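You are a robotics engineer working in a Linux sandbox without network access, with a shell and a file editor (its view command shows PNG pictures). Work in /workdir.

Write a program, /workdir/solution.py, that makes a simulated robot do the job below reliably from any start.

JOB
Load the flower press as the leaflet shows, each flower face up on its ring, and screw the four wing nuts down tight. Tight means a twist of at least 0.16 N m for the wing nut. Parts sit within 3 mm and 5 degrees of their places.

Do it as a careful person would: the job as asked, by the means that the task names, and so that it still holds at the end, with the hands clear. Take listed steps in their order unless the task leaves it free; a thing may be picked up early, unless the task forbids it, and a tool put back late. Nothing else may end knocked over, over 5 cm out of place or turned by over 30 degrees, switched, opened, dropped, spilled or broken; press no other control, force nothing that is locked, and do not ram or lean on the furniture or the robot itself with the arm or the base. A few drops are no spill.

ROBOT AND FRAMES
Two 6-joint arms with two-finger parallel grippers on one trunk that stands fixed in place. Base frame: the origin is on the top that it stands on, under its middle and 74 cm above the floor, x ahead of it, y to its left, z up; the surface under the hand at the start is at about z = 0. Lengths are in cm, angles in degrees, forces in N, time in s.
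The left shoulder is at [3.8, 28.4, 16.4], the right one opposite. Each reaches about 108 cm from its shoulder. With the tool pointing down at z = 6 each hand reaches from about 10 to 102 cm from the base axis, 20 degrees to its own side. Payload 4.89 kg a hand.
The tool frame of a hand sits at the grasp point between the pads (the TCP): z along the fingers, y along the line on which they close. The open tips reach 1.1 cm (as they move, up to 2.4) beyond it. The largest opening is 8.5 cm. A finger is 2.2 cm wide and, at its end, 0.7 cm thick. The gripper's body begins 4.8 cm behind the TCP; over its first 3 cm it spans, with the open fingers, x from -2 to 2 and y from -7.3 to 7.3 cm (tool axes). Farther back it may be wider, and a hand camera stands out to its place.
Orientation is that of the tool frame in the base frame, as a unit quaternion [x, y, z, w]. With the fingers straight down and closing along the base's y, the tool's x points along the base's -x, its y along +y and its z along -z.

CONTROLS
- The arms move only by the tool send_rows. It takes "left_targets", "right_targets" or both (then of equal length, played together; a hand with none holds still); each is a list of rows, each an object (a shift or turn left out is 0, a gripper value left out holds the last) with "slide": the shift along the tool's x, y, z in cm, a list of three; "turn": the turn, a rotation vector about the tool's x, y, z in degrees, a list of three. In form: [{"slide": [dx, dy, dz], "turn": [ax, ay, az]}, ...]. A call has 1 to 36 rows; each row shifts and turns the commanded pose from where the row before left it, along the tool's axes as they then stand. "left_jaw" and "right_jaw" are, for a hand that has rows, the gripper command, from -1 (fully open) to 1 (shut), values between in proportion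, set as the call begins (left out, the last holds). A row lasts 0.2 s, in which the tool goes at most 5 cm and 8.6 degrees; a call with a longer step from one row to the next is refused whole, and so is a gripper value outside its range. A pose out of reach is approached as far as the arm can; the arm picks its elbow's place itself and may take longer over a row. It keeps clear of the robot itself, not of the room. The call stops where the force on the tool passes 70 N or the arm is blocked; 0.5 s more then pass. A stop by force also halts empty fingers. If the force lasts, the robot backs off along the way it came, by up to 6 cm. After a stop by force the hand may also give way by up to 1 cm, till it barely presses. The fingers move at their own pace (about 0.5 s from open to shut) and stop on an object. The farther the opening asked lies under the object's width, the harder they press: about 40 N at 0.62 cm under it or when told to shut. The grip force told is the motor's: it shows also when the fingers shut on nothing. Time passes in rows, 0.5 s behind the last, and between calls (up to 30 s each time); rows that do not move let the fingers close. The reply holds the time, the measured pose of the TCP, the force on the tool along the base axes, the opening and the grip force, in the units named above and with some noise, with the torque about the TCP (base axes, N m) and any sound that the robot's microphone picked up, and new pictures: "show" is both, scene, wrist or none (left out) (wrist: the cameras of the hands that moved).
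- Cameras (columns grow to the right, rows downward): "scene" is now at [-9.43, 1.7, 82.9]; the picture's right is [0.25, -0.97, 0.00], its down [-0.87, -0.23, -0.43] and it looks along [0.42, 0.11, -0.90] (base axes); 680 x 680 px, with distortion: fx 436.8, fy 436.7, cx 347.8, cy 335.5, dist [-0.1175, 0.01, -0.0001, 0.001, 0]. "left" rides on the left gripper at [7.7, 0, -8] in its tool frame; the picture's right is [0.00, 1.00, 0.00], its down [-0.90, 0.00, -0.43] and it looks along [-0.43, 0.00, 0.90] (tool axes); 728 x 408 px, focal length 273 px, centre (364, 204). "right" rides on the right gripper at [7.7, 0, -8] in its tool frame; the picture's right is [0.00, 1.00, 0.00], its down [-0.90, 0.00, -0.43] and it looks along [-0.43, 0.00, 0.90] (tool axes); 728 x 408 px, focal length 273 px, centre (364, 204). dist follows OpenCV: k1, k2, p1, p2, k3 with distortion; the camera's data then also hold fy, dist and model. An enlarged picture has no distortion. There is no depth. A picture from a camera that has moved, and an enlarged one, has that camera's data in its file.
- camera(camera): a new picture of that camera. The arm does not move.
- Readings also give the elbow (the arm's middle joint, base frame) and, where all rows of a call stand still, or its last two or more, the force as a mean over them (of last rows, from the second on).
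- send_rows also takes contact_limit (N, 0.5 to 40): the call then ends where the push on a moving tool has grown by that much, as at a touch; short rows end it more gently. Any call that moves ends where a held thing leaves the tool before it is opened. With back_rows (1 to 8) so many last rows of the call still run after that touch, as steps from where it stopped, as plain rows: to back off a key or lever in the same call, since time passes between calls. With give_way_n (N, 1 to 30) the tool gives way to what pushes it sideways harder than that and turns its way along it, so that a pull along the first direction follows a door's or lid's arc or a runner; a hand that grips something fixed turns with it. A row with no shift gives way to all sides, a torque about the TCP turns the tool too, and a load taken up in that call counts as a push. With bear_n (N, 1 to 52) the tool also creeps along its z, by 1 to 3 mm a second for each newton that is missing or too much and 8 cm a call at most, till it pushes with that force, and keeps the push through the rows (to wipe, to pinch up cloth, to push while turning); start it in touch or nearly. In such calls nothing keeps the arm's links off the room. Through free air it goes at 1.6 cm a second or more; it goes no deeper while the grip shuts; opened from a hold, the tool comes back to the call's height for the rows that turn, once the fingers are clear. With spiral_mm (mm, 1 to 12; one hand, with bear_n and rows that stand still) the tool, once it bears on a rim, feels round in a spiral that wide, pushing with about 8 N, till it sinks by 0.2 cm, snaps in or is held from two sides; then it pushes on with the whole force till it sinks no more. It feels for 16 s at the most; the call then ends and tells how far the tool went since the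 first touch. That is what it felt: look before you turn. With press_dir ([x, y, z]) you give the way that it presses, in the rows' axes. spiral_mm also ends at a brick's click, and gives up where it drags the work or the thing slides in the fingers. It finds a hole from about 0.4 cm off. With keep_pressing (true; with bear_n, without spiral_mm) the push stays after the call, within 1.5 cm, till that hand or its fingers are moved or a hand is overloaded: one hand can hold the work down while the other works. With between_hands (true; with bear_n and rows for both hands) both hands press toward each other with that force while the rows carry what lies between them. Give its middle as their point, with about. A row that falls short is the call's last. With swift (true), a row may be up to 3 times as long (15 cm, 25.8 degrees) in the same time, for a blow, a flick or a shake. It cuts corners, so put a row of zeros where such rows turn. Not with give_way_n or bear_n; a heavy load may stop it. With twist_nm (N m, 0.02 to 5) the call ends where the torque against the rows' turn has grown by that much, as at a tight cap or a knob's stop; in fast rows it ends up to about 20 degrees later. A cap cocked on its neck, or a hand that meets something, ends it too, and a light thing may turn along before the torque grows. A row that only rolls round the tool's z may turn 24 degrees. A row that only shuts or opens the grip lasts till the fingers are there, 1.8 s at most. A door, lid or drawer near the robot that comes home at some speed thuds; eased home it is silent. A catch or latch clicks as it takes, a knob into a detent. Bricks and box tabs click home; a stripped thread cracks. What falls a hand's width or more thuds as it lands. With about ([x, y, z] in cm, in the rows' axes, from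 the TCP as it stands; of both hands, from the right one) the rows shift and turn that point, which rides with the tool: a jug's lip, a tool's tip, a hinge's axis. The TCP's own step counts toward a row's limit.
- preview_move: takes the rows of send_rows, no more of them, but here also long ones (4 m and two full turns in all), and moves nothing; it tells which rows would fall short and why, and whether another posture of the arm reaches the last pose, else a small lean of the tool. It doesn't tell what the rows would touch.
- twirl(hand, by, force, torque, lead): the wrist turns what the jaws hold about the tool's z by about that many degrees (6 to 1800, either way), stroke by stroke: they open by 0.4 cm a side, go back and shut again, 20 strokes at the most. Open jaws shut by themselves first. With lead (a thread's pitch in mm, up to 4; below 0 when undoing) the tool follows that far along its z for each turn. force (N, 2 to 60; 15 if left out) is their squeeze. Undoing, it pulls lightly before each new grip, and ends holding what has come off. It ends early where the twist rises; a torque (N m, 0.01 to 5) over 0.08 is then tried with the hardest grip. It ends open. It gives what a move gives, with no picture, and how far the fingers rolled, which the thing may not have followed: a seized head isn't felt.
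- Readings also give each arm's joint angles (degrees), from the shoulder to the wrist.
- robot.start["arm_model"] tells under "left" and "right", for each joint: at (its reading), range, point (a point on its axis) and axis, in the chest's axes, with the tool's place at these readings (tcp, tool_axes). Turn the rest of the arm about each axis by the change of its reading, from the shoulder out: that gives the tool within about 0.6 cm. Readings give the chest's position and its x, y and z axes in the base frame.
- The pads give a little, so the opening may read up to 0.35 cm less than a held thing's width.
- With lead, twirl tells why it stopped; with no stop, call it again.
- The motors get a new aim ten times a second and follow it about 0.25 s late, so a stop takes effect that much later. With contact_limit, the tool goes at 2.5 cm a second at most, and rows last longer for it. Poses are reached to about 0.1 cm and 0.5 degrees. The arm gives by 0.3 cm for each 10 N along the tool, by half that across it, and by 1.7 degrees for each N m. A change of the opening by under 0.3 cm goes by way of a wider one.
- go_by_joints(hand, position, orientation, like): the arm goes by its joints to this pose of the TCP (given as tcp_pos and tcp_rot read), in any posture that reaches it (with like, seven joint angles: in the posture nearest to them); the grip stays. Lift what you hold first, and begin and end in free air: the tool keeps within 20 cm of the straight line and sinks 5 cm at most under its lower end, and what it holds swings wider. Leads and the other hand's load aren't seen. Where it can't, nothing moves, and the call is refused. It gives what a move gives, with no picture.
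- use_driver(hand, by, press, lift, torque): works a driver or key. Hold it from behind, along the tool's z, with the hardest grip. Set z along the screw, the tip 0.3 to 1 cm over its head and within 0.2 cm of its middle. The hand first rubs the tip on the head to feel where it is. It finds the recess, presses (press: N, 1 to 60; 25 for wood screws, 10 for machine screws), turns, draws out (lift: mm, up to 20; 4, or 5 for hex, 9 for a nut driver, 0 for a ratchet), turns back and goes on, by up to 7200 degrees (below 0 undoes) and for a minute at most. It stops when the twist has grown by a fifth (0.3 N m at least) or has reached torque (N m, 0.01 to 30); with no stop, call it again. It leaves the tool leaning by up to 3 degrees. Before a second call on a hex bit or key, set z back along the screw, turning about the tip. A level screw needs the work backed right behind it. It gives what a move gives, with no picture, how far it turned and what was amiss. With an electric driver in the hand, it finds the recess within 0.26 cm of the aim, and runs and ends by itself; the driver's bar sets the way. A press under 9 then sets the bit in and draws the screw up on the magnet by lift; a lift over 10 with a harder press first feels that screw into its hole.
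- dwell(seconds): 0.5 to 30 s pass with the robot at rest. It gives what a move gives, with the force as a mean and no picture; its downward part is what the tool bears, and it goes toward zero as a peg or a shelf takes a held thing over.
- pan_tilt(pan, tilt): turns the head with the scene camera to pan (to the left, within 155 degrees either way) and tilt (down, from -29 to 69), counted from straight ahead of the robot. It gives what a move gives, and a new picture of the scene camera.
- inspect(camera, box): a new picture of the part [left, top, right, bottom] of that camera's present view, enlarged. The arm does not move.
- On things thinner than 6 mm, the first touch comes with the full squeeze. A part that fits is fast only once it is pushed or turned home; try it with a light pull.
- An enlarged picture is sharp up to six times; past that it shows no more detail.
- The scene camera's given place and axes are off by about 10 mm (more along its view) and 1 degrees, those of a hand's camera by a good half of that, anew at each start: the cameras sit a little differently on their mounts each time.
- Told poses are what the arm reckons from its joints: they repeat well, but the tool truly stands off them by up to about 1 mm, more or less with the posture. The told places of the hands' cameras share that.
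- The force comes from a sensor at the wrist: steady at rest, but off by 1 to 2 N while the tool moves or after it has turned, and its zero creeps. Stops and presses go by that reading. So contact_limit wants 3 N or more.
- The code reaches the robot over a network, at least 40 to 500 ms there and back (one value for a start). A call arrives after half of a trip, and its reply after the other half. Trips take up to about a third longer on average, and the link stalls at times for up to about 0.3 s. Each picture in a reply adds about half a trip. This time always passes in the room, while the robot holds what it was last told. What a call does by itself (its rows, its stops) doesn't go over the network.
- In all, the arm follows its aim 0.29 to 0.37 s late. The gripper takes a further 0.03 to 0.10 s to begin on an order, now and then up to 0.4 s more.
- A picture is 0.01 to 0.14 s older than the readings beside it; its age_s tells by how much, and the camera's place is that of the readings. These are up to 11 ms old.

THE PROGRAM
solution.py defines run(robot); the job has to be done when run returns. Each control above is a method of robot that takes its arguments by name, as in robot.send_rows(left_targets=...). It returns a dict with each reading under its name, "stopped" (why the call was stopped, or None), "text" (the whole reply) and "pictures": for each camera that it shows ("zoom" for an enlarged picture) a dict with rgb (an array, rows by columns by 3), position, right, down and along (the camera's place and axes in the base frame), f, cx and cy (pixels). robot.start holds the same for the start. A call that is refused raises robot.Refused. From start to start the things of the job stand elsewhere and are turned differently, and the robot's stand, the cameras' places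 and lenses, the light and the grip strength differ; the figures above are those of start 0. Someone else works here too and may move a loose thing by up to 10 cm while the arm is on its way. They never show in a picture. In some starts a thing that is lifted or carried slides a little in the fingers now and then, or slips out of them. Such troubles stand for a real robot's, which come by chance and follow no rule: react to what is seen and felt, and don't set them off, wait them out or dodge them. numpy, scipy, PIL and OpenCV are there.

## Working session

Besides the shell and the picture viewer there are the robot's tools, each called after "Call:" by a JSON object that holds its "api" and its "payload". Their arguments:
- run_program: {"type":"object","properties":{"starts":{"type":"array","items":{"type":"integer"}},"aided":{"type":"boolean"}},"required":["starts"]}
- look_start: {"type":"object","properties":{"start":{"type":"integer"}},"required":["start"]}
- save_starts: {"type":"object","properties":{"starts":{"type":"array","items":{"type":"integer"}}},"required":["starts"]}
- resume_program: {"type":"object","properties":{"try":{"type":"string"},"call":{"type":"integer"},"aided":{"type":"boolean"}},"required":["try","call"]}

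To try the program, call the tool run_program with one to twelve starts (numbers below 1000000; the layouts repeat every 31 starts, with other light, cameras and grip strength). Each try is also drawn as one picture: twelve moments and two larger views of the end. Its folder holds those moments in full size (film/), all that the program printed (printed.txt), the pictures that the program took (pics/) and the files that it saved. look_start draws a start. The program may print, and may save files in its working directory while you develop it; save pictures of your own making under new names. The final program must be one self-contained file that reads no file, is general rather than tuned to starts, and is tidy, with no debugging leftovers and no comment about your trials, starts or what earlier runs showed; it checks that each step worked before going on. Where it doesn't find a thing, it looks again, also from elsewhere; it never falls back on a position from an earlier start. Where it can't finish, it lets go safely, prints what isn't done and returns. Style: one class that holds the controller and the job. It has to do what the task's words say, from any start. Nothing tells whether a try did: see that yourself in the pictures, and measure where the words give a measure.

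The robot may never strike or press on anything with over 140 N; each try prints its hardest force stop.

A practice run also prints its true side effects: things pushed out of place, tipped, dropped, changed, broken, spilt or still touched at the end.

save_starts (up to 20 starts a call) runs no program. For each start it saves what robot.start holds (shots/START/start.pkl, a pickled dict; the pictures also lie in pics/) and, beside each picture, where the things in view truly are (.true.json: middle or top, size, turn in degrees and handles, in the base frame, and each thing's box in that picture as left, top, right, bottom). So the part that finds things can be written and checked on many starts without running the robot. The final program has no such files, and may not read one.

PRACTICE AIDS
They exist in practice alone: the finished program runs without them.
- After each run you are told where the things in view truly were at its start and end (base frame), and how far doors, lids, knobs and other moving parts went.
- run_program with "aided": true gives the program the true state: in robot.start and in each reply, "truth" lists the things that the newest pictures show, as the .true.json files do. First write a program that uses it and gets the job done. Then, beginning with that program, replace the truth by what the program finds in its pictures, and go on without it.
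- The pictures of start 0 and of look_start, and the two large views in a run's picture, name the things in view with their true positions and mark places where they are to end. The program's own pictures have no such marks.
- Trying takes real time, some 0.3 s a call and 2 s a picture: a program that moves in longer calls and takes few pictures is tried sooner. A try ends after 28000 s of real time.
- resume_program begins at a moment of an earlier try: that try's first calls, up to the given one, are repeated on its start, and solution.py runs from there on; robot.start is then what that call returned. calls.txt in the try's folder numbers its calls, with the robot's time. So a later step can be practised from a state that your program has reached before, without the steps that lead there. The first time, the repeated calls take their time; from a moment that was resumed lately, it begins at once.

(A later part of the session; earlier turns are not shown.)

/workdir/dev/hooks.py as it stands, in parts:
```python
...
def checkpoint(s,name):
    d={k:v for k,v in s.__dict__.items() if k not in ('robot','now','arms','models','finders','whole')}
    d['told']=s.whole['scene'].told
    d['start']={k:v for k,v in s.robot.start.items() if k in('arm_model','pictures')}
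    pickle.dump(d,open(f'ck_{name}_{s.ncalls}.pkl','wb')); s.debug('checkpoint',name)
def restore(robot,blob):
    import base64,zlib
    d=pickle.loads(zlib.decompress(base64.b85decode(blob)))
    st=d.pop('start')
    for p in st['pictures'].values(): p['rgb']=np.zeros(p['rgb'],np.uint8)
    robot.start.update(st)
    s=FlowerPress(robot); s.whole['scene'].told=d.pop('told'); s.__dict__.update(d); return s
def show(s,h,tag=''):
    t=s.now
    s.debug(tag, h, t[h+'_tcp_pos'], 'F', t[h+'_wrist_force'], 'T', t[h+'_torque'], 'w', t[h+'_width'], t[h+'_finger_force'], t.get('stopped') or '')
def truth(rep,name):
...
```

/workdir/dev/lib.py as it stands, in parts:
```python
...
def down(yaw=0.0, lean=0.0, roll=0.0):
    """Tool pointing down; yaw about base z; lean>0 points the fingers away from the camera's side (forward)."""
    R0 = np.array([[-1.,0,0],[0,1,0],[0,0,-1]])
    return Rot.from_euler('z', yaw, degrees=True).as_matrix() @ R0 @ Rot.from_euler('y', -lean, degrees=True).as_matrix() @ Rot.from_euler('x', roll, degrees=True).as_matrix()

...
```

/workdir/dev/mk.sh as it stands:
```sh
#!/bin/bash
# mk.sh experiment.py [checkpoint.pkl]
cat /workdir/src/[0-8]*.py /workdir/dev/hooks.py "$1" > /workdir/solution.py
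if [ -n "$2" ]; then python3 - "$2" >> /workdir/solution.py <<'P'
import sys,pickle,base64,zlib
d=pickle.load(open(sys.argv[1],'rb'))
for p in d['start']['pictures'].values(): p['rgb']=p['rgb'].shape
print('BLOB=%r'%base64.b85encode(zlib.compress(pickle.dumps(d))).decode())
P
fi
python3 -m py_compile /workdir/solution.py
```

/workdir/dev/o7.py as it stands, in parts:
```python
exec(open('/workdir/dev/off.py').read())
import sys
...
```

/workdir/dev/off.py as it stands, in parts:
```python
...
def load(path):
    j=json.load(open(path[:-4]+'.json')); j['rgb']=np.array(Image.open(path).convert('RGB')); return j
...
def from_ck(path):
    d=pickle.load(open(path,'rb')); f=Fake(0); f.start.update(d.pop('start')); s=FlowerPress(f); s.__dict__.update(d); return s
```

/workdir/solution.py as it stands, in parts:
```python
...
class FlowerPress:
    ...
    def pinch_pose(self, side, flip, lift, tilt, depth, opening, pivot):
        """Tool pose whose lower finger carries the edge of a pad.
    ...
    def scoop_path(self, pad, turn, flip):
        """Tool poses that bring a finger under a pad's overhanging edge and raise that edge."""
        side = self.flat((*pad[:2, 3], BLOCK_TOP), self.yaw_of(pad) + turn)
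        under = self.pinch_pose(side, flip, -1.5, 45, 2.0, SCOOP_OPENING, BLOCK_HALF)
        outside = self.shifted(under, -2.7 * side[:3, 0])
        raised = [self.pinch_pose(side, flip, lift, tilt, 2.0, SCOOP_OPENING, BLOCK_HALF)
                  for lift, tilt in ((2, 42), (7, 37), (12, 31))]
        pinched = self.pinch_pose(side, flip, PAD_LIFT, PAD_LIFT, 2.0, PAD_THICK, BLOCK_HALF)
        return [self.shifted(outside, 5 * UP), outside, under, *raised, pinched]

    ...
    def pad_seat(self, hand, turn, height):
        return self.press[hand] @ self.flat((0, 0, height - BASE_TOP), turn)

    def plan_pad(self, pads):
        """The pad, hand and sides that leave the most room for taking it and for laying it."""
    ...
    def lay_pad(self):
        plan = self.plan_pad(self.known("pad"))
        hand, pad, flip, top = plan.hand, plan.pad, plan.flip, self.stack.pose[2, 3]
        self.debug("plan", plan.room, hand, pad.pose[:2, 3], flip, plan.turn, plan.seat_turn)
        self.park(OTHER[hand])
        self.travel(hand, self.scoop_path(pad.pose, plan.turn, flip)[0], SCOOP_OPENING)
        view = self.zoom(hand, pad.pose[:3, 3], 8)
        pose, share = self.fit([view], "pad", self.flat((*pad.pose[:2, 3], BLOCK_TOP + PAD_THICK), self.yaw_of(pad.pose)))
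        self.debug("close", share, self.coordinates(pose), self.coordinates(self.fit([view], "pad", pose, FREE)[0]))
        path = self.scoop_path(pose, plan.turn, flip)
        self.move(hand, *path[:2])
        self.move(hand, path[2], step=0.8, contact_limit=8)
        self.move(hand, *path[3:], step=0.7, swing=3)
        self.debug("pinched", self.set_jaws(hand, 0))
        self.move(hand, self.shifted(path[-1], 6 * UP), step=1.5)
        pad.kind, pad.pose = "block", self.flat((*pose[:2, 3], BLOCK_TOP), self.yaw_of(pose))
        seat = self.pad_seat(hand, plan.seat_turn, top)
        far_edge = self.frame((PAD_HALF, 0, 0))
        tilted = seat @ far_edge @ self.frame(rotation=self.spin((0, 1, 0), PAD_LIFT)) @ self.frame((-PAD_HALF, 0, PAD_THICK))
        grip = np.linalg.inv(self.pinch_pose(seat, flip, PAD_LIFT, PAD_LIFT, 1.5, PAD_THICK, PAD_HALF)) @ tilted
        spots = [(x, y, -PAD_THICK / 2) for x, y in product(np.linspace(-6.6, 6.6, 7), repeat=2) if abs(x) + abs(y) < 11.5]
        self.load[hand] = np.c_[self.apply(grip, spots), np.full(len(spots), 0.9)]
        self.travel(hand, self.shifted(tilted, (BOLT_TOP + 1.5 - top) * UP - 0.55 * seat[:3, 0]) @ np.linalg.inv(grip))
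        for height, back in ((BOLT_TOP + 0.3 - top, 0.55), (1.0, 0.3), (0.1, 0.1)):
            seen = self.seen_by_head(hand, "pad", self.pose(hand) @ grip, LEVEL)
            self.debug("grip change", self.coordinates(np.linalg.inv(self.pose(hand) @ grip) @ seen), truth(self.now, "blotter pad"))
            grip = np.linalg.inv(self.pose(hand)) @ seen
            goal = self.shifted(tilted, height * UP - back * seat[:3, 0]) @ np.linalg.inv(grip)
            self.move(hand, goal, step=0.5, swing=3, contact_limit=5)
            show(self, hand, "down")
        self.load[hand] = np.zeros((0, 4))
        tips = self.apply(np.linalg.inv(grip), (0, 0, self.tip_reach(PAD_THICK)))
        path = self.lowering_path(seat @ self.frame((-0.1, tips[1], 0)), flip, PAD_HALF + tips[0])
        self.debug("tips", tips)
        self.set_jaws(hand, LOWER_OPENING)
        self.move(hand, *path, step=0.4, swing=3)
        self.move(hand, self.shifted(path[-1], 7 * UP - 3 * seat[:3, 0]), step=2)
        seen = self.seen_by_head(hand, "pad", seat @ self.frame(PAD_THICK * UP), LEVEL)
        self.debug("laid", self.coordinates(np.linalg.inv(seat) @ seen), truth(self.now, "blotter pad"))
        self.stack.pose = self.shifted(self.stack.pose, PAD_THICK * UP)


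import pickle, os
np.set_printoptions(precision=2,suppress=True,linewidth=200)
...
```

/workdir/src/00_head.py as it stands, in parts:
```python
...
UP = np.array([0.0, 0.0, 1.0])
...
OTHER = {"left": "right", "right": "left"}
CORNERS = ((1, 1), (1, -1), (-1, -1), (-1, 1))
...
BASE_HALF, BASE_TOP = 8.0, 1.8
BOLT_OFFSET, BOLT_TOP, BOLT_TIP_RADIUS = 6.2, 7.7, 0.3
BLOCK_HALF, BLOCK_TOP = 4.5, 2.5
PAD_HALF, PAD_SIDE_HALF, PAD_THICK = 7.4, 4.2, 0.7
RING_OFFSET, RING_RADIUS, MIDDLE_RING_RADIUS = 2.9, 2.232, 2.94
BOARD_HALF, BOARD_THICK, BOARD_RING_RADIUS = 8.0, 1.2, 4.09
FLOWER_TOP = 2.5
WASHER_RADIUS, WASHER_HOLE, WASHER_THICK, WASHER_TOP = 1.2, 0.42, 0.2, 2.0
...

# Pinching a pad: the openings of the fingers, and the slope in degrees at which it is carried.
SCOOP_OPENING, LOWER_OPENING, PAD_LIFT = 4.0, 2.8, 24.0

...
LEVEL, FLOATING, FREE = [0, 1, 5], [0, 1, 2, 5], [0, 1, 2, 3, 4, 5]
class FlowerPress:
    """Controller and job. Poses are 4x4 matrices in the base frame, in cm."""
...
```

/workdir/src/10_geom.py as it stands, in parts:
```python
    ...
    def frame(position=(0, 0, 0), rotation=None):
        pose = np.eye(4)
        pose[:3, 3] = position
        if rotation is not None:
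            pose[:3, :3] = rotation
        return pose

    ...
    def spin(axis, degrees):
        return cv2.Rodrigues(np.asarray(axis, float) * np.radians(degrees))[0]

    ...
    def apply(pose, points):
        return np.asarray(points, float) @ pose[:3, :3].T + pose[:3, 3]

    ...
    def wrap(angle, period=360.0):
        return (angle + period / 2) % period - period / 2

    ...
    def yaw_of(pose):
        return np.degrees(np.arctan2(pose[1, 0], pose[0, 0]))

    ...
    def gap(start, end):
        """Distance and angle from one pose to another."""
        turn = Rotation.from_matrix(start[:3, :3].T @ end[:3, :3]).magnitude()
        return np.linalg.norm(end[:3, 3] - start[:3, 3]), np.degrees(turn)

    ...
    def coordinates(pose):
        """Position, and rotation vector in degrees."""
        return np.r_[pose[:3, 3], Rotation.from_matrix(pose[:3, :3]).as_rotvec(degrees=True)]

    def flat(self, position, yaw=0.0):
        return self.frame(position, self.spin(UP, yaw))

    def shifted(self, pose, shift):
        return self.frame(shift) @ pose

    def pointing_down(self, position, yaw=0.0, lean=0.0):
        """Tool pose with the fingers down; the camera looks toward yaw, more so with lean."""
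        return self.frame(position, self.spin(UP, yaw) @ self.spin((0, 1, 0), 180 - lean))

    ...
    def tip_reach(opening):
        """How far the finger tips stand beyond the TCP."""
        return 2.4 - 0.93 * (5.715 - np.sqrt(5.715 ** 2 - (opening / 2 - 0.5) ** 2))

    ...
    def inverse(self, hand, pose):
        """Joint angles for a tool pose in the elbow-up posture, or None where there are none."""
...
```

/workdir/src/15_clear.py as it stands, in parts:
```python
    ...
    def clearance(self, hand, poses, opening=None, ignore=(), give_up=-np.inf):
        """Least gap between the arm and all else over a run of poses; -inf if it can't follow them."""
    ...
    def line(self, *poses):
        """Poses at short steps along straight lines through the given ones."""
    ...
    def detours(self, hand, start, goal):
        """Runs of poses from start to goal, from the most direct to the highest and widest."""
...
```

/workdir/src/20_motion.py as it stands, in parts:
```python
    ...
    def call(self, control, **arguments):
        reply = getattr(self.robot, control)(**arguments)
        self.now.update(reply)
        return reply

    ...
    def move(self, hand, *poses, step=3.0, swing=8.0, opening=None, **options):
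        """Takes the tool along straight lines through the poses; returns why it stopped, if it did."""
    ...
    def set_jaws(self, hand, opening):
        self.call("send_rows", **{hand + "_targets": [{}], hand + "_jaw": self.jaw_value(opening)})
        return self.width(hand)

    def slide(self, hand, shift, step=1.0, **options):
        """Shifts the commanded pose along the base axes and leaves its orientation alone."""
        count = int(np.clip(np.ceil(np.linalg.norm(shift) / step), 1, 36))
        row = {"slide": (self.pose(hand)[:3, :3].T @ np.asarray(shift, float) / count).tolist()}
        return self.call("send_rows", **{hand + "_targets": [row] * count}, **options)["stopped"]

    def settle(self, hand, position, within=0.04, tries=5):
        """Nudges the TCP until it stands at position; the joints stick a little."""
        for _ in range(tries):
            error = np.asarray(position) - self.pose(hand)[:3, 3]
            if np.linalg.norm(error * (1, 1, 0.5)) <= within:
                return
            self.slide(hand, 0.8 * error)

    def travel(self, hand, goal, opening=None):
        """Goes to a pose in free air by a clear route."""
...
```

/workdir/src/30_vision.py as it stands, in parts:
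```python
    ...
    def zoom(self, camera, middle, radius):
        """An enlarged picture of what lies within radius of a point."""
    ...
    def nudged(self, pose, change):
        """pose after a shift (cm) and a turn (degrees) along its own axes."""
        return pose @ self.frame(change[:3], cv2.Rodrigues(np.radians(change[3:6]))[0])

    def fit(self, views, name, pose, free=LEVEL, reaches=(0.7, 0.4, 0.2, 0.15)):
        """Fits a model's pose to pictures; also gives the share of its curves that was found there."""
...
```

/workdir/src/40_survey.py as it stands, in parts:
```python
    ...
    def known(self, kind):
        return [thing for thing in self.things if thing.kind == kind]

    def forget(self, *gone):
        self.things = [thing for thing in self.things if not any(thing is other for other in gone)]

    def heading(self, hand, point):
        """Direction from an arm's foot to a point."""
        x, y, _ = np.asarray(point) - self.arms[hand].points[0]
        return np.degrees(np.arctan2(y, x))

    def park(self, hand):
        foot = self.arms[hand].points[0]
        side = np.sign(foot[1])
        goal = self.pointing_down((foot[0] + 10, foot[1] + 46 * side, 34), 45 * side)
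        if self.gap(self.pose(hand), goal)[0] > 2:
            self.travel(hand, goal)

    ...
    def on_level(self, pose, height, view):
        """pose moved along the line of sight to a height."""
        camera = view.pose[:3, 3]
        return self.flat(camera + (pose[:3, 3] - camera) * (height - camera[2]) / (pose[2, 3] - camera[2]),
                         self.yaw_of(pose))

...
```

Call:
{"api": "run_program", "payload": {"starts": [0], "aided": true}}

```text
start 0: the program ran to its end; ended at 171 s after 72 calls; force stops 0; side effects: none; picture: runs/014_start0/film.png
truly, at the start (base frame, cm): blotter pad middle [25.0, 32.4, 2.9], turned -75.0 degrees; blotter pad middle [25.8, 52.3, 2.9], turned -108.0 degrees; blotter pad middle [48.2, 42.5, 2.9], turned -101.0 degrees; daisy head middle [46.7, 19.1, 2.3], turned -91.0 degrees; daisy head middle [46.5, 11.9, 2.3], turned -91.0 degrees; daisy head middle [46.4, 4.7, 2.3], turned -91.0 degrees; daisy head middle [46.2, -2.5, 2.3], turned -91.0 degrees; gerbera head middle [46.1, -10.5, 2.3], turned -91.0 degrees; press top board middle [24.1, -7.6, 4.6], turned -68.0 degrees; washer middle [25.0, -22.2, 1.9], turned -90.0 degrees; washer middle [30.0, -22.2, 1.9], turned -90.0 degrees; washer middle [35.0, -22.2, 1.9], turned -90.0 degrees; washer middle [40.0, -22.2, 1.9], turned -90.0 degrees; wing nut middle [43.5, -34.9, 1.0], turned 174.0 degrees; wing nut middle [53.5, -26.6, 1.0], turned -13.0 degrees; wing nut middle [10.9, -22.8, 1.0], turned 160.0 degrees
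truly, at the end (base frame, cm): blotter pad middle [25.0, 32.4, 2.9], turned -75.0 degrees; blotter pad middle [30.8, 13.0, 2.2], turned 0.0 degrees; blotter pad middle [48.2, 42.5, 2.9], turned -101.0 degrees; daisy head middle [46.7, 19.1, 2.3], turned -91.0 degrees; daisy head middle [46.5, 11.9, 2.3], turned -91.0 degrees; daisy head middle [46.4, 4.7, 2.3], turned -91.0 degrees; daisy head middle [46.2, -2.5, 2.3], turned -91.0 degrees; gerbera head middle [46.1, -10.5, 2.3], turned -91.0 degrees; press top board middle [24.1, -7.6, 4.6], turned -68.0 degrees; washer middle [25.0, -22.2, 1.9], turned -90.0 degrees; washer middle [30.0, -22.2, 1.9], turned -90.0 degrees; washer middle [35.0, -22.2, 1.9], turned -90.0 degrees; washer middle [40.0, -22.2, 1.9], turned -90.0 degrees; wing nut middle [43.5, -34.9, 1.0], turned 174.0 degrees; wing nut middle [53.5, -26.6, 1.0], turned -13.0 degrees; wing nut middle [10.9, -22.8, 1.0], turned 160.0 degrees
[52s #22] calibrate right 8 [ 0.43  0.21  0.15 -0.15  0.03  0.32] [30.65 12.92  1.8 ] -0.143 0.021
[105s #45] calibrate left 8 [ 0.28  0.26 -0.57  0.4   0.39 -0.34] [30.44 12.95  1.8 ] -0.07 0.011
[131s #53] head [-0.38  1.07  0.67 -0.39 -0.21 -0.14] 0.011
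[131s #53] [('pot', 62, 64), ('leaflet', 53, 5), ('wall', 72, 4), ('stack', 30, 13), ('bolts', 30, 13), ('pad', 48, 42), ('pad', 26, 52), ('pad', 25, 32), ('board', 24, -8), ('daisy', 46, 12), ('daisy', 47, 19), ('daisy', 46, -2), ('daisy', 46, 5), ('gerbera', 46, -10), ('washer', 25, -23), ('washer', 40, -22), ('washer', 30, -22), ('washer', 35, -22), ('nut', 38, -35), ('nut', 43, -35), ('nut', 53, -27), ('nut', 11, -23)]
[131s #53] checkpoint survey
[131s #53] plan 2.573 left [25.9  52.34] -1 180 0
[136s #55] close 0.711 [25.93 52.3   3.2   0.    0.   72.23] [25.9  52.51  3.34 -0.05 -0.11 72.29]
[143s #59] pinched 0.68
[158s #63] head sees 0.967 free: [-0.38 -0.06  0.26  0.1   0.18  0.09]
[158s #63] grip change [ 0.73 -0.11  0.   -0.    0.   -0.18] [([25.0, 32.4, 2.9], -75.0, 0), ([31.4, 12.9, 12.1], 0.0, 25)]
[159s #64] down left [22.49, 13.01, 15.07] F [0.5, 0.9, -1.0] T [-0.06, -0.06, -0.11] w 0.68 39.3 
[159s #65] head sees 0.967 free: [-0.32 -0.05  0.23  0.02  0.07  0.02]
[159s #65] grip change [0.   0.02 0.   0.   0.   0.05] [([25.0, 32.4, 2.9], -75.0, 0), ([30.9, 13.0, 11.3], 0.0, 25)]
[162s #66] down left [22.67, 13.01, 9.8] F [-0.1, 0.0, -0.4] T [0.04, 0.04, 0.08] w 0.68 39.4 
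[162s #67] head sees 0.967 free: [-0.38 -0.06  0.29  0.15  0.19  0.11]
[162s #67] grip change [ 0.02 -0.04  0.    0.    0.   -0.17] [([25.0, 32.4, 2.9], -75.0, 0), ([31.1, 12.9, 6.0], -1.0, 25)]
[164s #68] down left [22.82, 13.04, 9.0] F [-0.6, -0.4, -0.4] T [-0.01, -0.04, 0.0] w 0.68 39.8 stopped in row 2 (left hand): the force on the tool changed by as much as was asked; the commanded pose now lies on the row's line, as far along as the tool got
[164s #68] tips [-6.64  0.09 -0.35]
[170s #72] head sees 0.711 free: [-0.26 -0.06  0.48  0.1  -0.36  0.04]
[170s #72] laid [0.28 0.01 0.7  0.   0.   0.02] [([25.0, 32.4, 2.9], -75.0, 0), ([30.8, 13.0, 2.2], 0.0, 0)]
[170s #72] checkpoint pad1
```

```bash
cd /workdir; ls runs/014_start0 | tr '\n' ' '; sed -n '1,3p;50,58p' runs/014_start0/calls.txt | cut -c1-150; cat > dev/e9.py <<'E'
def run(robot):
    s=restore(robot,BLOB)
    plan = s.plan_pad(s.known("pad")); hand,pad,flip=plan.hand,plan.pad,plan.flip
    s.travel(hand, s.scoop_path(pad.pose, plan.turn, flip)[0], SCOOP_OPENING)
    view = s.zoom(hand, pad.pose[:3, 3], 8)
    pose, share = s.fit([view], "pad", s.flat((*pad.pose[:2, 3], BLOCK_TOP + PAD_THICK), s.yaw_of(pad.pose)))
    path = s.scoop_path(pose, plan.turn, flip)
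    def rep(tag):
        r=s.call('camera',camera=hand)
        t=[t for t in r['truth'] if t['name']=='blotter pad' and np.linalg.norm(np.array(t['centre'][:2])-pose[:2,3])<5][0]
        c=s.apply(np.linalg.inv(s.pose(hand)),t['centre'])
        s.debug(tag,t['centre'],t['tilt'],'in tool',c,s.now[hand+'_wrist_force'])
    s.move(hand,*path[:2])
    for i,p in enumerate(path[2:]):
        s.move(hand,p,step=.7,swing=3); rep(i)
    s.set_jaws(hand,0); rep('shut')
    s.move(hand, s.shifted(path[-1], 6 * UP), step=1.5); rep('up')
E
dev/mk.sh dev/e9.py runs/014_start0/ck_survey_53.pkl
```

```text
calls.txt ck_pad1_72.pkl ck_survey_53.pkl film film.png pics printed.txt solution.py 1 1.3 s send_rows
2 2.4 s send_rows
3 8.3 s send_rows
50 125.9 s send_rows
51 125.9 s camera
52 131.4 s send_rows
53 131.4 s inspect
54 136.3 s send_rows
55 136.4 s inspect
56 137.7 s send_rows
57 139.5 s send_rows
58 142.1 s send_rows
```

Call:
{"api": "resume_program", "payload": {"try": "runs/014_start0", "call": 53, "aided": true}}

```text
start 0: the program ran to its end; ended at 146 s after 17 calls; force stops 0; side effects: press pad1 is still touched; picture: runs/015_start0/film.png
truly, at the start (base frame, cm): blotter pad middle [25.0, 32.4, 2.9], turned -75.0 degrees; blotter pad middle [25.8, 52.3, 2.9], turned -108.0 degrees; blotter pad middle [48.2, 42.5, 2.9], turned -101.0 degrees; daisy head middle [46.7, 19.1, 2.3], turned -91.0 degrees; daisy head middle [46.5, 11.9, 2.3], turned -91.0 degrees; daisy head middle [46.4, 4.7, 2.3], turned -91.0 degrees; daisy head middle [46.2, -2.5, 2.3], turned -91.0 degrees; gerbera head middle [46.1, -10.5, 2.3], turned -91.0 degrees; press top board middle [24.1, -7.6, 4.6], turned -68.0 degrees; washer middle [25.0, -22.2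, 1.9], turned -90.0 degrees; washer middle [30.0, -22.2, 1.9], turned -90.0 degrees; washer middle [35.0, -22.2, 1.9], turned -90.0 degrees; washer middle [40.0, -22.2, 1.9], turned -90.0 degrees; wing nut middle [43.5, -34.9, 1.0], turned 174.0 degrees; wing nut middle [53.5, -26.6, 1.0], turned -13.0 degrees; wing nut middle [10.9, -22.8, 1.0], turned 160.0 degrees
truly, at the end (base frame, cm): blotter pad middle [25.0, 32.4, 2.9], turned -75.0 degrees; blotter pad middle [25.5, 50.9, 10.1], turned -107.0 degrees; blotter pad middle [48.2, 42.5, 2.9], turned -101.0 degrees; daisy head middle [46.7, 19.1, 2.3], turned -91.0 degrees; daisy head middle [46.5, 11.9, 2.3], turned -91.0 degrees; daisy head middle [46.4, 4.7, 2.3], turned -91.0 degrees; daisy head middle [46.2, -2.5, 2.3], turned -91.0 degrees; gerbera head middle [46.1, -10.5, 2.3], turned -91.0 degrees; press top board middle [24.1, -7.6, 4.6], turned -68.0 degrees; washer middle [25.0, -22.2, 1.9], turned -90.0 degrees; washer middle [30.0, -22.2, 1.9], turned -90.0 degrees; washer middle [35.0, -22.2, 1.9], turned -90.0 degrees; washer middle [40.0, -22.2, 1.9], turned -90.0 degrees; wing nut middle [43.5, -34.9, 1.0], turned 174.0 degrees; wing nut middle [53.5, -26.6, 1.0], turned -13.0 degrees; wing nut middle [10.9, -22.8, 1.0], turned 160.0 degrees
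[138s #58] 0 [25.8, 52.3, 2.9] 0 in tool [ 0.14 -3.82  5.01] [0.8, 1.9, -1.3]
[139s #60] 1 [25.8, 52.2, 2.9] 1 in tool [ 0.07 -3.01  5.86] [0.0, 1.9, -1.4]
[141s #62] 2 [25.8, 52.1, 3.3] 6 in tool [ 0.04 -2.04  6.71] [0.4, 1.0, -1.8]
[142s #64] 3 [25.7, 51.8, 3.5] 11 in tool [ 0.06 -0.77  7.63] [0.1, 2.1, -1.9]
[143s #66] 4 [25.6, 51.6, 3.8] 16 in tool [0.04 0.66 8.42] [-0.3, 1.8, -2.0]
[144s #68] shut [25.4, 50.9, 4.1] 25 in tool [0.02 0.08 8.96] [-0.2, 2.1, -1.1]
[146s #70] up [25.5, 50.9, 10.1] 25 in tool [0.03 0.1  8.97] [0.5, 1.7, -1.6]
```

```bash
cd /workdir; python3 - <<'E'
p='src/50_pads.py'; t=open(p).read()
t=t.replace('''        raised = [self.pinch_pose(side, flip, lift, tilt, 2.0, SCOOP_OPENING, BLOCK_HALF)
                  for lift, tilt in ((2, 42), (7, 37), (12, 31))]
        pinched = self.pinch_pose(side, flip, PAD_LIFT, PAD_LIFT, 2.0, PAD_THICK, BLOCK_HALF)
''','''        raised = [self.pinch_pose(side, flip, lift, tilt, depth, SCOOP_OPENING, BLOCK_HALF)
                  for lift, tilt, depth in ((2, 42, 2.2), (7, 37, 2.5), (12, 31, 2.9))]
        pinched = self.pinch_pose(side, flip, PAD_LIFT, PAD_LIFT, 3.3, PAD_THICK, BLOCK_HALF)
''').replace("self.move(hand, *path[3:], step=0.7, swing=3)","self.move(hand, *path[3:], step=1.3, swing=4)")
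open(p,'w').write(t)
p='src/00_head.py'; t=open(p).read()
t=t.replace("RING_OFFSET, RING_RADIUS, MIDDLE_RING_RADIUS = 2.9, 2.232, 2.94","RING_OFFSET, RING_RADIUS, MIDDLE_RING_RADIUS = 2.915, 2.245, 2.955")
t=t.replace('''
# Pinching a pad''','''
# Parts that are gripped from above: their width between the fingers, how far under that the fingers are
# told to go, how far the finger tips reach below the face that is measured, and that face's usual heights.
GRIPS = {
    "daisy": SimpleNamespace(width=4.0, squeeze=0.2, depth=0.5, heights=(2.5, 0.5)),
    "gerbera": SimpleNamespace(width=5.5, squeeze=0.2, depth=0.5, heights=(2.5, 0.5)),
    "board": SimpleNamespace(width=3.0, squeeze=3.0, depth=-0.6, heights=(3.7, 1.2)),
    "washer": SimpleNamespace(width=2.4, squeeze=0.4, depth=0.6, heights=(2.0, 0.2)),
    "nut": SimpleNamespace(width=3.8, squeeze=0.5, depth=0.0, heights=(1.0, 1.8)),
}
# Pinching a pad''')
open(p,'w').write(t)
E
cat > src/55_pick.py <<'E'
    # ------------------------------------------------- gripping from above

    def grip_pose(self, kind, pose, yaw):
        grip = GRIPS[kind]
        return self.pointing_down(pose[:3, 3] + (self.tip_reach(grip.width) - grip.depth) * UP, yaw)

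    def lookouts(self, hand, kind, pose, yaw):
        """Two tool poses above a part: one with the camera straight over it, one ready to go down."""
        ready = self.shifted(self.grip_pose(kind, pose, yaw), (8 if kind == "board" else 4.5) * UP)
        return [self.nudged(ready, (-self.mounts[hand][0, 3], 0, -5, 0, 0, 0)), ready]

    def grip_yaws(self, thing):
        if thing.kind == "nut":
            return self.yaw_of(thing.pose) + np.array([0, 180]) + NUT_TURN
        if thing.kind == "washer" and thing.pose[2, 3] > 1:
            return self.rail + np.array([0, 180])
        return np.arange(0, 360, 30)

    def plan_pick(self, things):
        """The part, hand and yaw that leave enough room and need the least travel."""
        plans = []
        for thing, hand in product(things, self.arms):
            for yaw in self.grip_yaws(thing):
                pose = self.grip_pose(thing.kind, thing.pose, yaw)
                room = self.clearance(hand, self.line(*self.lookouts(hand, thing.kind, thing.pose, yaw), pose),
                                      GRIPS[thing.kind].width + 1.2, (thing, "table", "other hand"), -1)
                distance, angle = self.gap(self.pose(hand), pose)
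                roll = abs(self.wrap(yaw - self.heading(hand, pose[:3, 3])))
                if room > -1:
                    plans.append((min(room, 1.5) - distance / 200 - roll / 500, thing, hand, yaw))
        return max(plans, key=lambda plan: plan[0])[1:] if plans else None

    def sight(self, hand, thing, within):
        """An enlarged picture of a part and the part's pose in it, if it lies near where it is expected."""
        view = self.zoom(hand, thing.pose[:3, 3], 12 if thing.kind == "board" else 3.2 + within)
        for height in (thing.pose[2, 3], *GRIPS[thing.kind].heights):
            expected = self.on_level(thing.pose, height, view)
            for pose in sorted(self.finders[thing.kind](view, height), key=lambda pose: self.gap(pose, expected)[0]):
                if self.gap(pose, expected)[0] < within + 1:
                    pose, share = self.refine(view, thing.kind, pose)
                    self.debug("sight", thing.kind, share, pose[:3, 3], self.yaw_of(pose))
                    if share > 0.5:
                        return view, pose
        return view, None

    def refine(self, view, kind, pose):
        if kind == "board":
            return self.fit([view], kind, pose, FLOATING, (0.4, 0.2, 0.15))
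        return self.fit([view], kind, pose, [0, 1, 2] if kind == "washer" else [0, 1], (0.45, 0.3, 0.2, 0.2))

    def locate(self, hand, thing, yaw):
        """Measures a part from two sides and ends above it; False if it isn't where it was."""
        rays = []
        for index, within in enumerate((2.5, 1.5)):
            self.travel(hand, self.lookouts(hand, thing.kind, thing.pose, yaw)[index], GRIPS[thing.kind].width + 1.2)
            view, pose = self.sight(hand, thing, within)
            if pose is None:
                return False
            rays.append((view.pose[:3, 3], pose[:3, 3] - view.pose[:3, 3]))
            thing.pose = self.flat(pose[:3, 3], self.yaw_of(thing.pose if index else pose))
        (first, along), (second, across) = rays
        lengths = np.linalg.lstsq(np.c_[along, -across], second - first, rcond=None)[0]
        point = first + lengths[0] * along
        miss = np.linalg.norm(point - second - lengths[1] * across)
        self.debug("locate", thing.kind, point, "miss", miss)
        height = min(GRIPS[thing.kind].heights, key=lambda usual: abs(usual - point[2]))
        thing.pose = self.flat((*point[:2], height if abs(height - point[2]) < 0.3 else point[2]), self.yaw_of(thing.pose))
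        return miss < 0.3

    def pick(self, kind):
        """Takes up a part; gives the hand and the part's pose in the tool's frame."""
        grip = GRIPS[kind]
        thing, hand, yaw = self.plan_pick(self.known(kind))
        self.park(OTHER[hand])
        assert self.locate(hand, thing, yaw)
        if kind == "nut":
            yaw += self.wrap(self.grip_yaws(thing)[0] - yaw, 180)
        goal = self.grip_pose(kind, thing.pose, yaw)
        self.move(hand, self.shifted(goal, 2 * UP), step=1.5)
        self.move(hand, goal, step=0.5, contact_limit=6)
        self.settle(hand, goal[:3, 3], 0.08, 2)
        self.set_jaws(hand, grip.width - grip.squeeze)
        show(self, hand, "gripped")
        held = np.linalg.inv(self.pose(hand)) @ thing.pose
        self.forget(thing)
        self.slide(hand, 4 * UP, step=1.5)
        return hand, held

    def in_hand(self, hand, kind, held):
        """The pose of a held part in the tool's frame as the hand's camera sees it, or None."""
        pose = self.pose(hand) @ held
        view = self.zoom(hand, pose[:3, 3], 12 if kind == "board" else 2.2)
        if kind == "board":
            pose, share = self.fit([view], kind, pose, FREE)
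        else:
            pose, share = self.refine(view, kind, pose)
        seen = np.linalg.inv(self.pose(hand)) @ pose
        self.debug("in hand", kind, share, self.coordinates(np.linalg.inv(held) @ seen))
        return seen if share > 0.4 else None

    def best_yaw(self, hand, kind, pose, yaws):
        """The yaw at which a part is set down with the most room."""
        def merit(yaw):
            goal = self.grip_pose(kind, pose, yaw)
            room = self.clearance(hand, [self.shifted(goal, 6 * UP), goal], GRIPS[kind].width + 0.8, (self.stack, "table"))
            return min(room, 1.5) - abs(self.wrap(yaw - self.heading(hand, pose[:3, 3]))) / 500
        return max(yaws, key=merit)

    # ------------------------------------------------------------- flowers

    def pad_in_press(self, hand):
        """Pose of the top pad as a hand's camera sees it from where it is."""
        expected = self.pad_seat(hand, 0, self.stack.pose[2, 3])
        return self.fit([self.zoom(hand, expected[:3, 3], 7)], "pad", expected)

    def lay_flower(self, kind, corner):
        hand, held = self.pick(kind)
        top = self.stack.pose[2, 3]
        seat = self.pad_seat(hand, 0, top + FLOWER_THICK)
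        offset = np.array([*corner, 0]) * RING_OFFSET
        place = self.apply(seat @ self.pad_shift, offset) / 2 + self.apply(seat, offset) / 2
        yaw = self.best_yaw(hand, kind, self.flat(place), self.yaw_of(seat) + np.arange(0, 360, 45) if corner == (0, 0) else
                            self.yaw_of(seat) + np.degrees(np.arctan2(corner[1], corner[0])) + np.array([0, 180]))
        self.load[hand] = np.array([(*held[:3, 3], GRIPS[kind].width / 2)])
        goal = self.grip_pose(kind, self.flat(place), yaw)
        self.travel(hand, self.shifted(goal, (BOLT_TOP + 3 - top) * UP))
        self.load[hand] = np.zeros((0, 4))
        self.move(hand, self.shifted(goal, 1.5 * UP), step=1.5)
        held = self.in_hand(hand, kind, held)
        position = place - self.pose(hand)[:3, :3] @ held[:3, 3]
        self.slide(hand, position + 0.5 * UP - self.pose(hand)[:3, 3])
        self.settle(hand, position + 0.1 * UP, 0.05, 3)
        show(self, hand, "over")
        self.set_jaws(hand, GRIPS[kind].width + 0.7)
        self.slide(hand, 6.5 * UP, step=2)
        view, pose = self.sight(hand, SimpleNamespace(kind=kind, pose=self.flat(place)), 1)
        self.debug("laid", kind, pose[:3, 3] - place, self.apply(np.linalg.inv(seat), pose[:3, 3]))

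E
python3 - <<'E'
p='/workdir/src/00_head.py'; t=open(p).read()
t=t.replace("FLOWER_TOP = 2.5","FLOWER_THICK, FLOWER_TOP = 0.5, 2.5\nNUT_TURN = 90")
open(p,'w').write(t)
p='/workdir/src/50_pads.py'; t=open(p).read()
t=t.replace('''        self.stack.pose = self.shifted(self.stack.pose, PAD_THICK * UP)
''','''        self.stack.pose = self.shifted(self.stack.pose, PAD_THICK * UP)
        shift = np.linalg.inv(self.pad_seat(hand, 0, top + PAD_THICK)) @ seen
        self.pad_shift = self.flat(shift[:3, 3], self.wrap(self.yaw_of(shift), 90))
''').replace('''        hand, pad, flip, top = plan.hand, plan.pad, plan.flip, self.stack.pose[2, 3]
''','''        hand, pad, flip, top = plan.hand, plan.pad, plan.flip, self.stack.pose[2, 3]
        self.set_down = top - (FLOWER_THICK if top > BASE_TOP + 0.1 else 0)
''').replace('''        seat = self.pad_seat(hand, plan.seat_turn, top)
        far_edge''','''        seat = self.pad_seat(hand, plan.seat_turn, top)
        low = self.pad_seat(hand, plan.seat_turn, self.set_down)
        far_edge''').replace("tilted = seat @ far_edge","tilted = low @ far_edge").replace("np.linalg.inv(self.pinch_pose(seat, flip","np.linalg.inv(self.pinch_pose(low, flip").replace("(BOLT_TOP + 1.5 - top)","(BOLT_TOP + 1.5 - self.set_down)").replace("((BOLT_TOP + 0.3 - top, 0.55), (1.0, 0.3), (0.1, 0.1))","((1.5, 0.35), (0.25, 0.05))")
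open(p,'w').write(t)
E
cat > dev/e9.py <<'E'
def run(robot):
    s=restore(robot,BLOB)
    s.lay_pad()
    checkpoint(s,'pad1')
    for c in CORNERS: s.lay_flower('daisy',c)
    s.stack.pose=s.shifted(s.stack.pose,FLOWER_THICK*UP)
    checkpoint(s,'daisies')
    s.lay_pad()
    s.lay_flower('gerbera',(0,0))
    s.stack.pose=s.shifted(s.stack.pose,FLOWER_THICK*UP)
    s.lay_pad()
    checkpoint(s,'pad3')
E
dev/mk.sh dev/e9.py runs/014_start0/ck_survey_53.pkl
```

```text
(no output)
```

Call:
{"api": "resume_program", "payload": {"try": "runs/014_start0", "call": 53, "aided": true}}

```text
start 0: the program crashed; ended at 143 s after 7 calls; force stops 0; side effects: press pad1 is still touched; picture: runs/016_start0/film.png
truly, at the start (base frame, cm): blotter pad middle [25.0, 32.4, 2.9], turned -75.0 degrees; blotter pad middle [25.8, 52.3, 2.9], turned -108.0 degrees; blotter pad middle [48.2, 42.5, 2.9], turned -101.0 degrees; daisy head middle [46.7, 19.1, 2.3], turned -91.0 degrees; daisy head middle [46.5, 11.9, 2.3], turned -91.0 degrees; daisy head middle [46.4, 4.7, 2.3], turned -91.0 degrees; daisy head middle [46.2, -2.5, 2.3], turned -91.0 degrees; gerbera head middle [46.1, -10.5, 2.3], turned -91.0 degrees; press top board middle [24.1, -7.6, 4.6], turned -68.0 degrees; washer middle [25.0, -22.2, 1.9], turned -90.0 degrees; washer middle [30.0, -22.2, 1.9], turned -90.0 degrees; washer middle [35.0, -22.2, 1.9], turned -90.0 degrees; washer middle [40.0, -22.2, 1.9], turned -90.0 degrees; wing nut middle [43.5, -34.9, 1.0], turned 174.0 degrees; wing nut middle [53.5, -26.6, 1.0], turned -13.0 degrees; wing nut middle [10.9, -22.8, 1.0], turned 160.0 degrees
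truly, at the end (base frame, cm): blotter pad middle [25.0, 32.4, 2.9], turned -75.0 degrees; blotter pad middle [25.3, 50.5, 10.1], turned -107.0 degrees; blotter pad middle [48.2, 42.5, 2.9], turned -101.0 degrees; daisy head middle [46.7, 19.1, 2.3], turned -91.0 degrees; daisy head middle [46.5, 11.9, 2.3], turned -91.0 degrees; daisy head middle [46.4, 4.7, 2.3], turned -91.0 degrees; daisy head middle [46.2, -2.5, 2.3], turned -91.0 degrees; gerbera head middle [46.1, -10.5, 2.3], turned -91.0 degrees; press top board middle [24.1, -7.6, 4.6], turned -68.0 degrees; washer middle [25.0, -22.2, 1.9], turned -90.0 degrees; washer middle [30.0, -22.2, 1.9], turned -90.0 degrees; washer middle [35.0, -22.2, 1.9], turned -90.0 degrees; washer middle [40.0, -22.2, 1.9], turned -90.0 degrees; wing nut middle [43.5, -34.9, 1.0], turned 174.0 degrees; wing nut middle [53.5, -26.6, 1.0], turned -13.0 degrees; wing nut middle [10.9, -22.8, 1.0], turned 160.0 degrees
[131s #53] plan 2.57 left [25.9  52.34] -1 180 0
[136s #55] close 0.961 [25.92 52.37  3.2   0.    0.   72.25] [25.91 52.43  3.24 -0.   -0.1  72.31]
[142s #59] pinched 0.68
Traceback (most recent call last):
  File "solution.py", line 1146, in run
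    s.lay_pad()
    ~~~~~~~~~^^
  File "solution.py", line 956, in lay_pad
    self.travel(hand, self.shifted(tilted, (BOLT_TOP + 1.5 - self.set_down) * UP - 0.55 * seat[:3, 0]) @ np.linalg.inv(grip))
    ~~~~~~~~~~~^^^^^^^^^^^^^^^^^^^^^^^^^^^^^^^^^^^^^^^^^^^^^^^^^^^^^^^^^^^^^^^^^^^^^^^^^^^^^^^^^^^^^^^^^^^^^^^^^^^^^^^^^^^^^^
  File "solution.py", line 393, in travel
    raise RuntimeError(f"the {hand} hand has no clear way to {goal[:3, 3].round()}")
RuntimeError: the left hand has no clear way to [23. 13. 16.]
```

```bash
cd /workdir; python3 - <<'E'
p='/workdir/dev/off.py'; t=open(p).read()
t=t.replace("s=FlowerPress(f); s.__dict__.update(d); return s","s=FlowerPress(f); s.whole['scene'].told=d.pop('told',None); s.__dict__.update(d); return s")
t+='''
def put(s,h,pose,w=8.5):
    j=s.inverse(h,pose); a=np.zeros(7); a[s.arms[h].real]=j
    s.now[h+'_joint angles']=a; s.now[h+'_tcp_pos']=pose[:3,3]; s.now[h+'_tcp_rot']=Rotation.from_matrix(pose[:3,:3]).as_quat(); s.now[h+'_width']=w
def parked(s):
    for h in s.arms:
        foot=s.arms[h].points[0]; side=np.sign(foot[1]); put(s,h,s.pointing_down((foot[0]+10,foot[1]+46*side,34),45*side))
'''
open(p,'w').write(t)
E
cat > /tmp/t.py <<'E'
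exec(open('/workdir/dev/off.py').read())
import os,time; os.chdir('/workdir')
s=from_ck('runs/014_start0/ck_survey_53.pkl'); parked(s)
p=s.plan_pad(s.known('pad')); h=p.hand
path=s.scoop_path(p.pad.pose,p.turn,p.flip); a=s.shifted(path[-1],6*UP); put(s,h,a,.7)
p.pad.kind='block'; p.pad.pose[2,3]=2.5
seat=s.pad_seat(h,p.seat_turn,1.8)
tilted = seat @ s.frame((PAD_HALF,0,0)) @ s.frame(rotation=s.spin((0, 1, 0), PAD_LIFT)) @ s.frame((-PAD_HALF, 0, PAD_THICK))
grip = np.linalg.inv(s.pinch_pose(seat, p.flip, PAD_LIFT, PAD_LIFT, 1.5, PAD_THICK, PAD_HALF)) @ tilted
spots = [(x, y, -PAD_THICK / 2) for x, y in product(np.linspace(-6.6, 6.6, 7), repeat=2) if abs(x) + abs(y) < 11.5]
s.load[h] = np.c_[s.apply(grip, spots), np.full(len(spots), 0.9)]
b=s.shifted(tilted,7.4*UP)@np.linalg.inv(grip)
print(s.inverse(h,a),s.inverse(h,b),s.clearance(h,[a]),s.clearance(h,[b]),a[:3,2],b[:3,2])
for d in s.detours(h,a,b):
    c=np.array([s.clearance(h,[q]) for q in d]); print(len(d),c.min().round(1),c.argmin(),d[c.argmin()][:3,3],s.clearance(h,d).round(1) if np.isfinite(s.clearance(h,d)) else 'inf')
E
python3 /tmp/t.py 2>&1 | head -40
```

```text
[-69.14  13.99 116.35  64.38  87.13 -88.72] [ 71.58  11.74 154.5  201.7  150.04 140.58] 3.6512077066734077 1.6654485918250481 [-0.28 -0.87 -0.41] [ 0.91 -0.   -0.41]
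19 -inf 9 [25.6  35.23 14.6 ] inf
42 -13.9 16 [37.43 45.67  1.39] -13.9
20 -inf 11 [33.62 29.59 14.76] inf
42 -13.6 16 [44.63 47.29  1.67] -13.6
19 -inf 9 [25.6  35.23 14.95] inf
42 -13.5 16 [37.5  45.69  1.74] -13.5
22 -inf 11 [25.6  35.23 20.  ] inf
45 -7.7 18 [37.53 45.69  7.62] -7.7
24 -inf 14 [42.18 26.95 14.74] inf
42 -13.2 17 [53.84 46.96  1.82] -13.2
20 -inf 11 [33.62 29.59 15.07] inf
42 -13.2 17 [46.01 45.69  1.81] -13.2
26 -inf 13 [25.6  35.23 27.  ] inf
49 -1.1 17 [34.84 48.7  16.78] -1.1
23 -inf 13 [33.62 29.59 20.  ] inf
45 -7.5 19 [46.05 45.7   7.54] -7.5
24 -inf 14 [42.18 26.95 15.06] inf
42 -12.9 17 [53.92 46.97  2.17] -12.9
32 -inf 16 [25.6  35.23 36.  ] inf
55 -0.0 3 [27.55 57.49 21.81] -0.0
27 -inf 15 [33.62 29.59 27.  ] inf
49 -1.9 24 [48.98 39.9  15.49] -1.9
27 -inf 17 [39.86 25.2  20.  ] inf
45 -7.1 19 [53.94 46.98  7.9 ] -7.1
33 -inf 18 [33.62 29.59 36.  ] inf
55 -0.0 3 [27.55 57.49 21.81] -0.0
31 -inf 20 [37.55 23.45 27.  ] inf
49 -1.4 25 [59.82 36.73 15.62] -1.4
37 -inf 23 [37.55 23.45 36.  ] inf
55 -0.4 45 [27.88 12.1  35.47] -0.4
```

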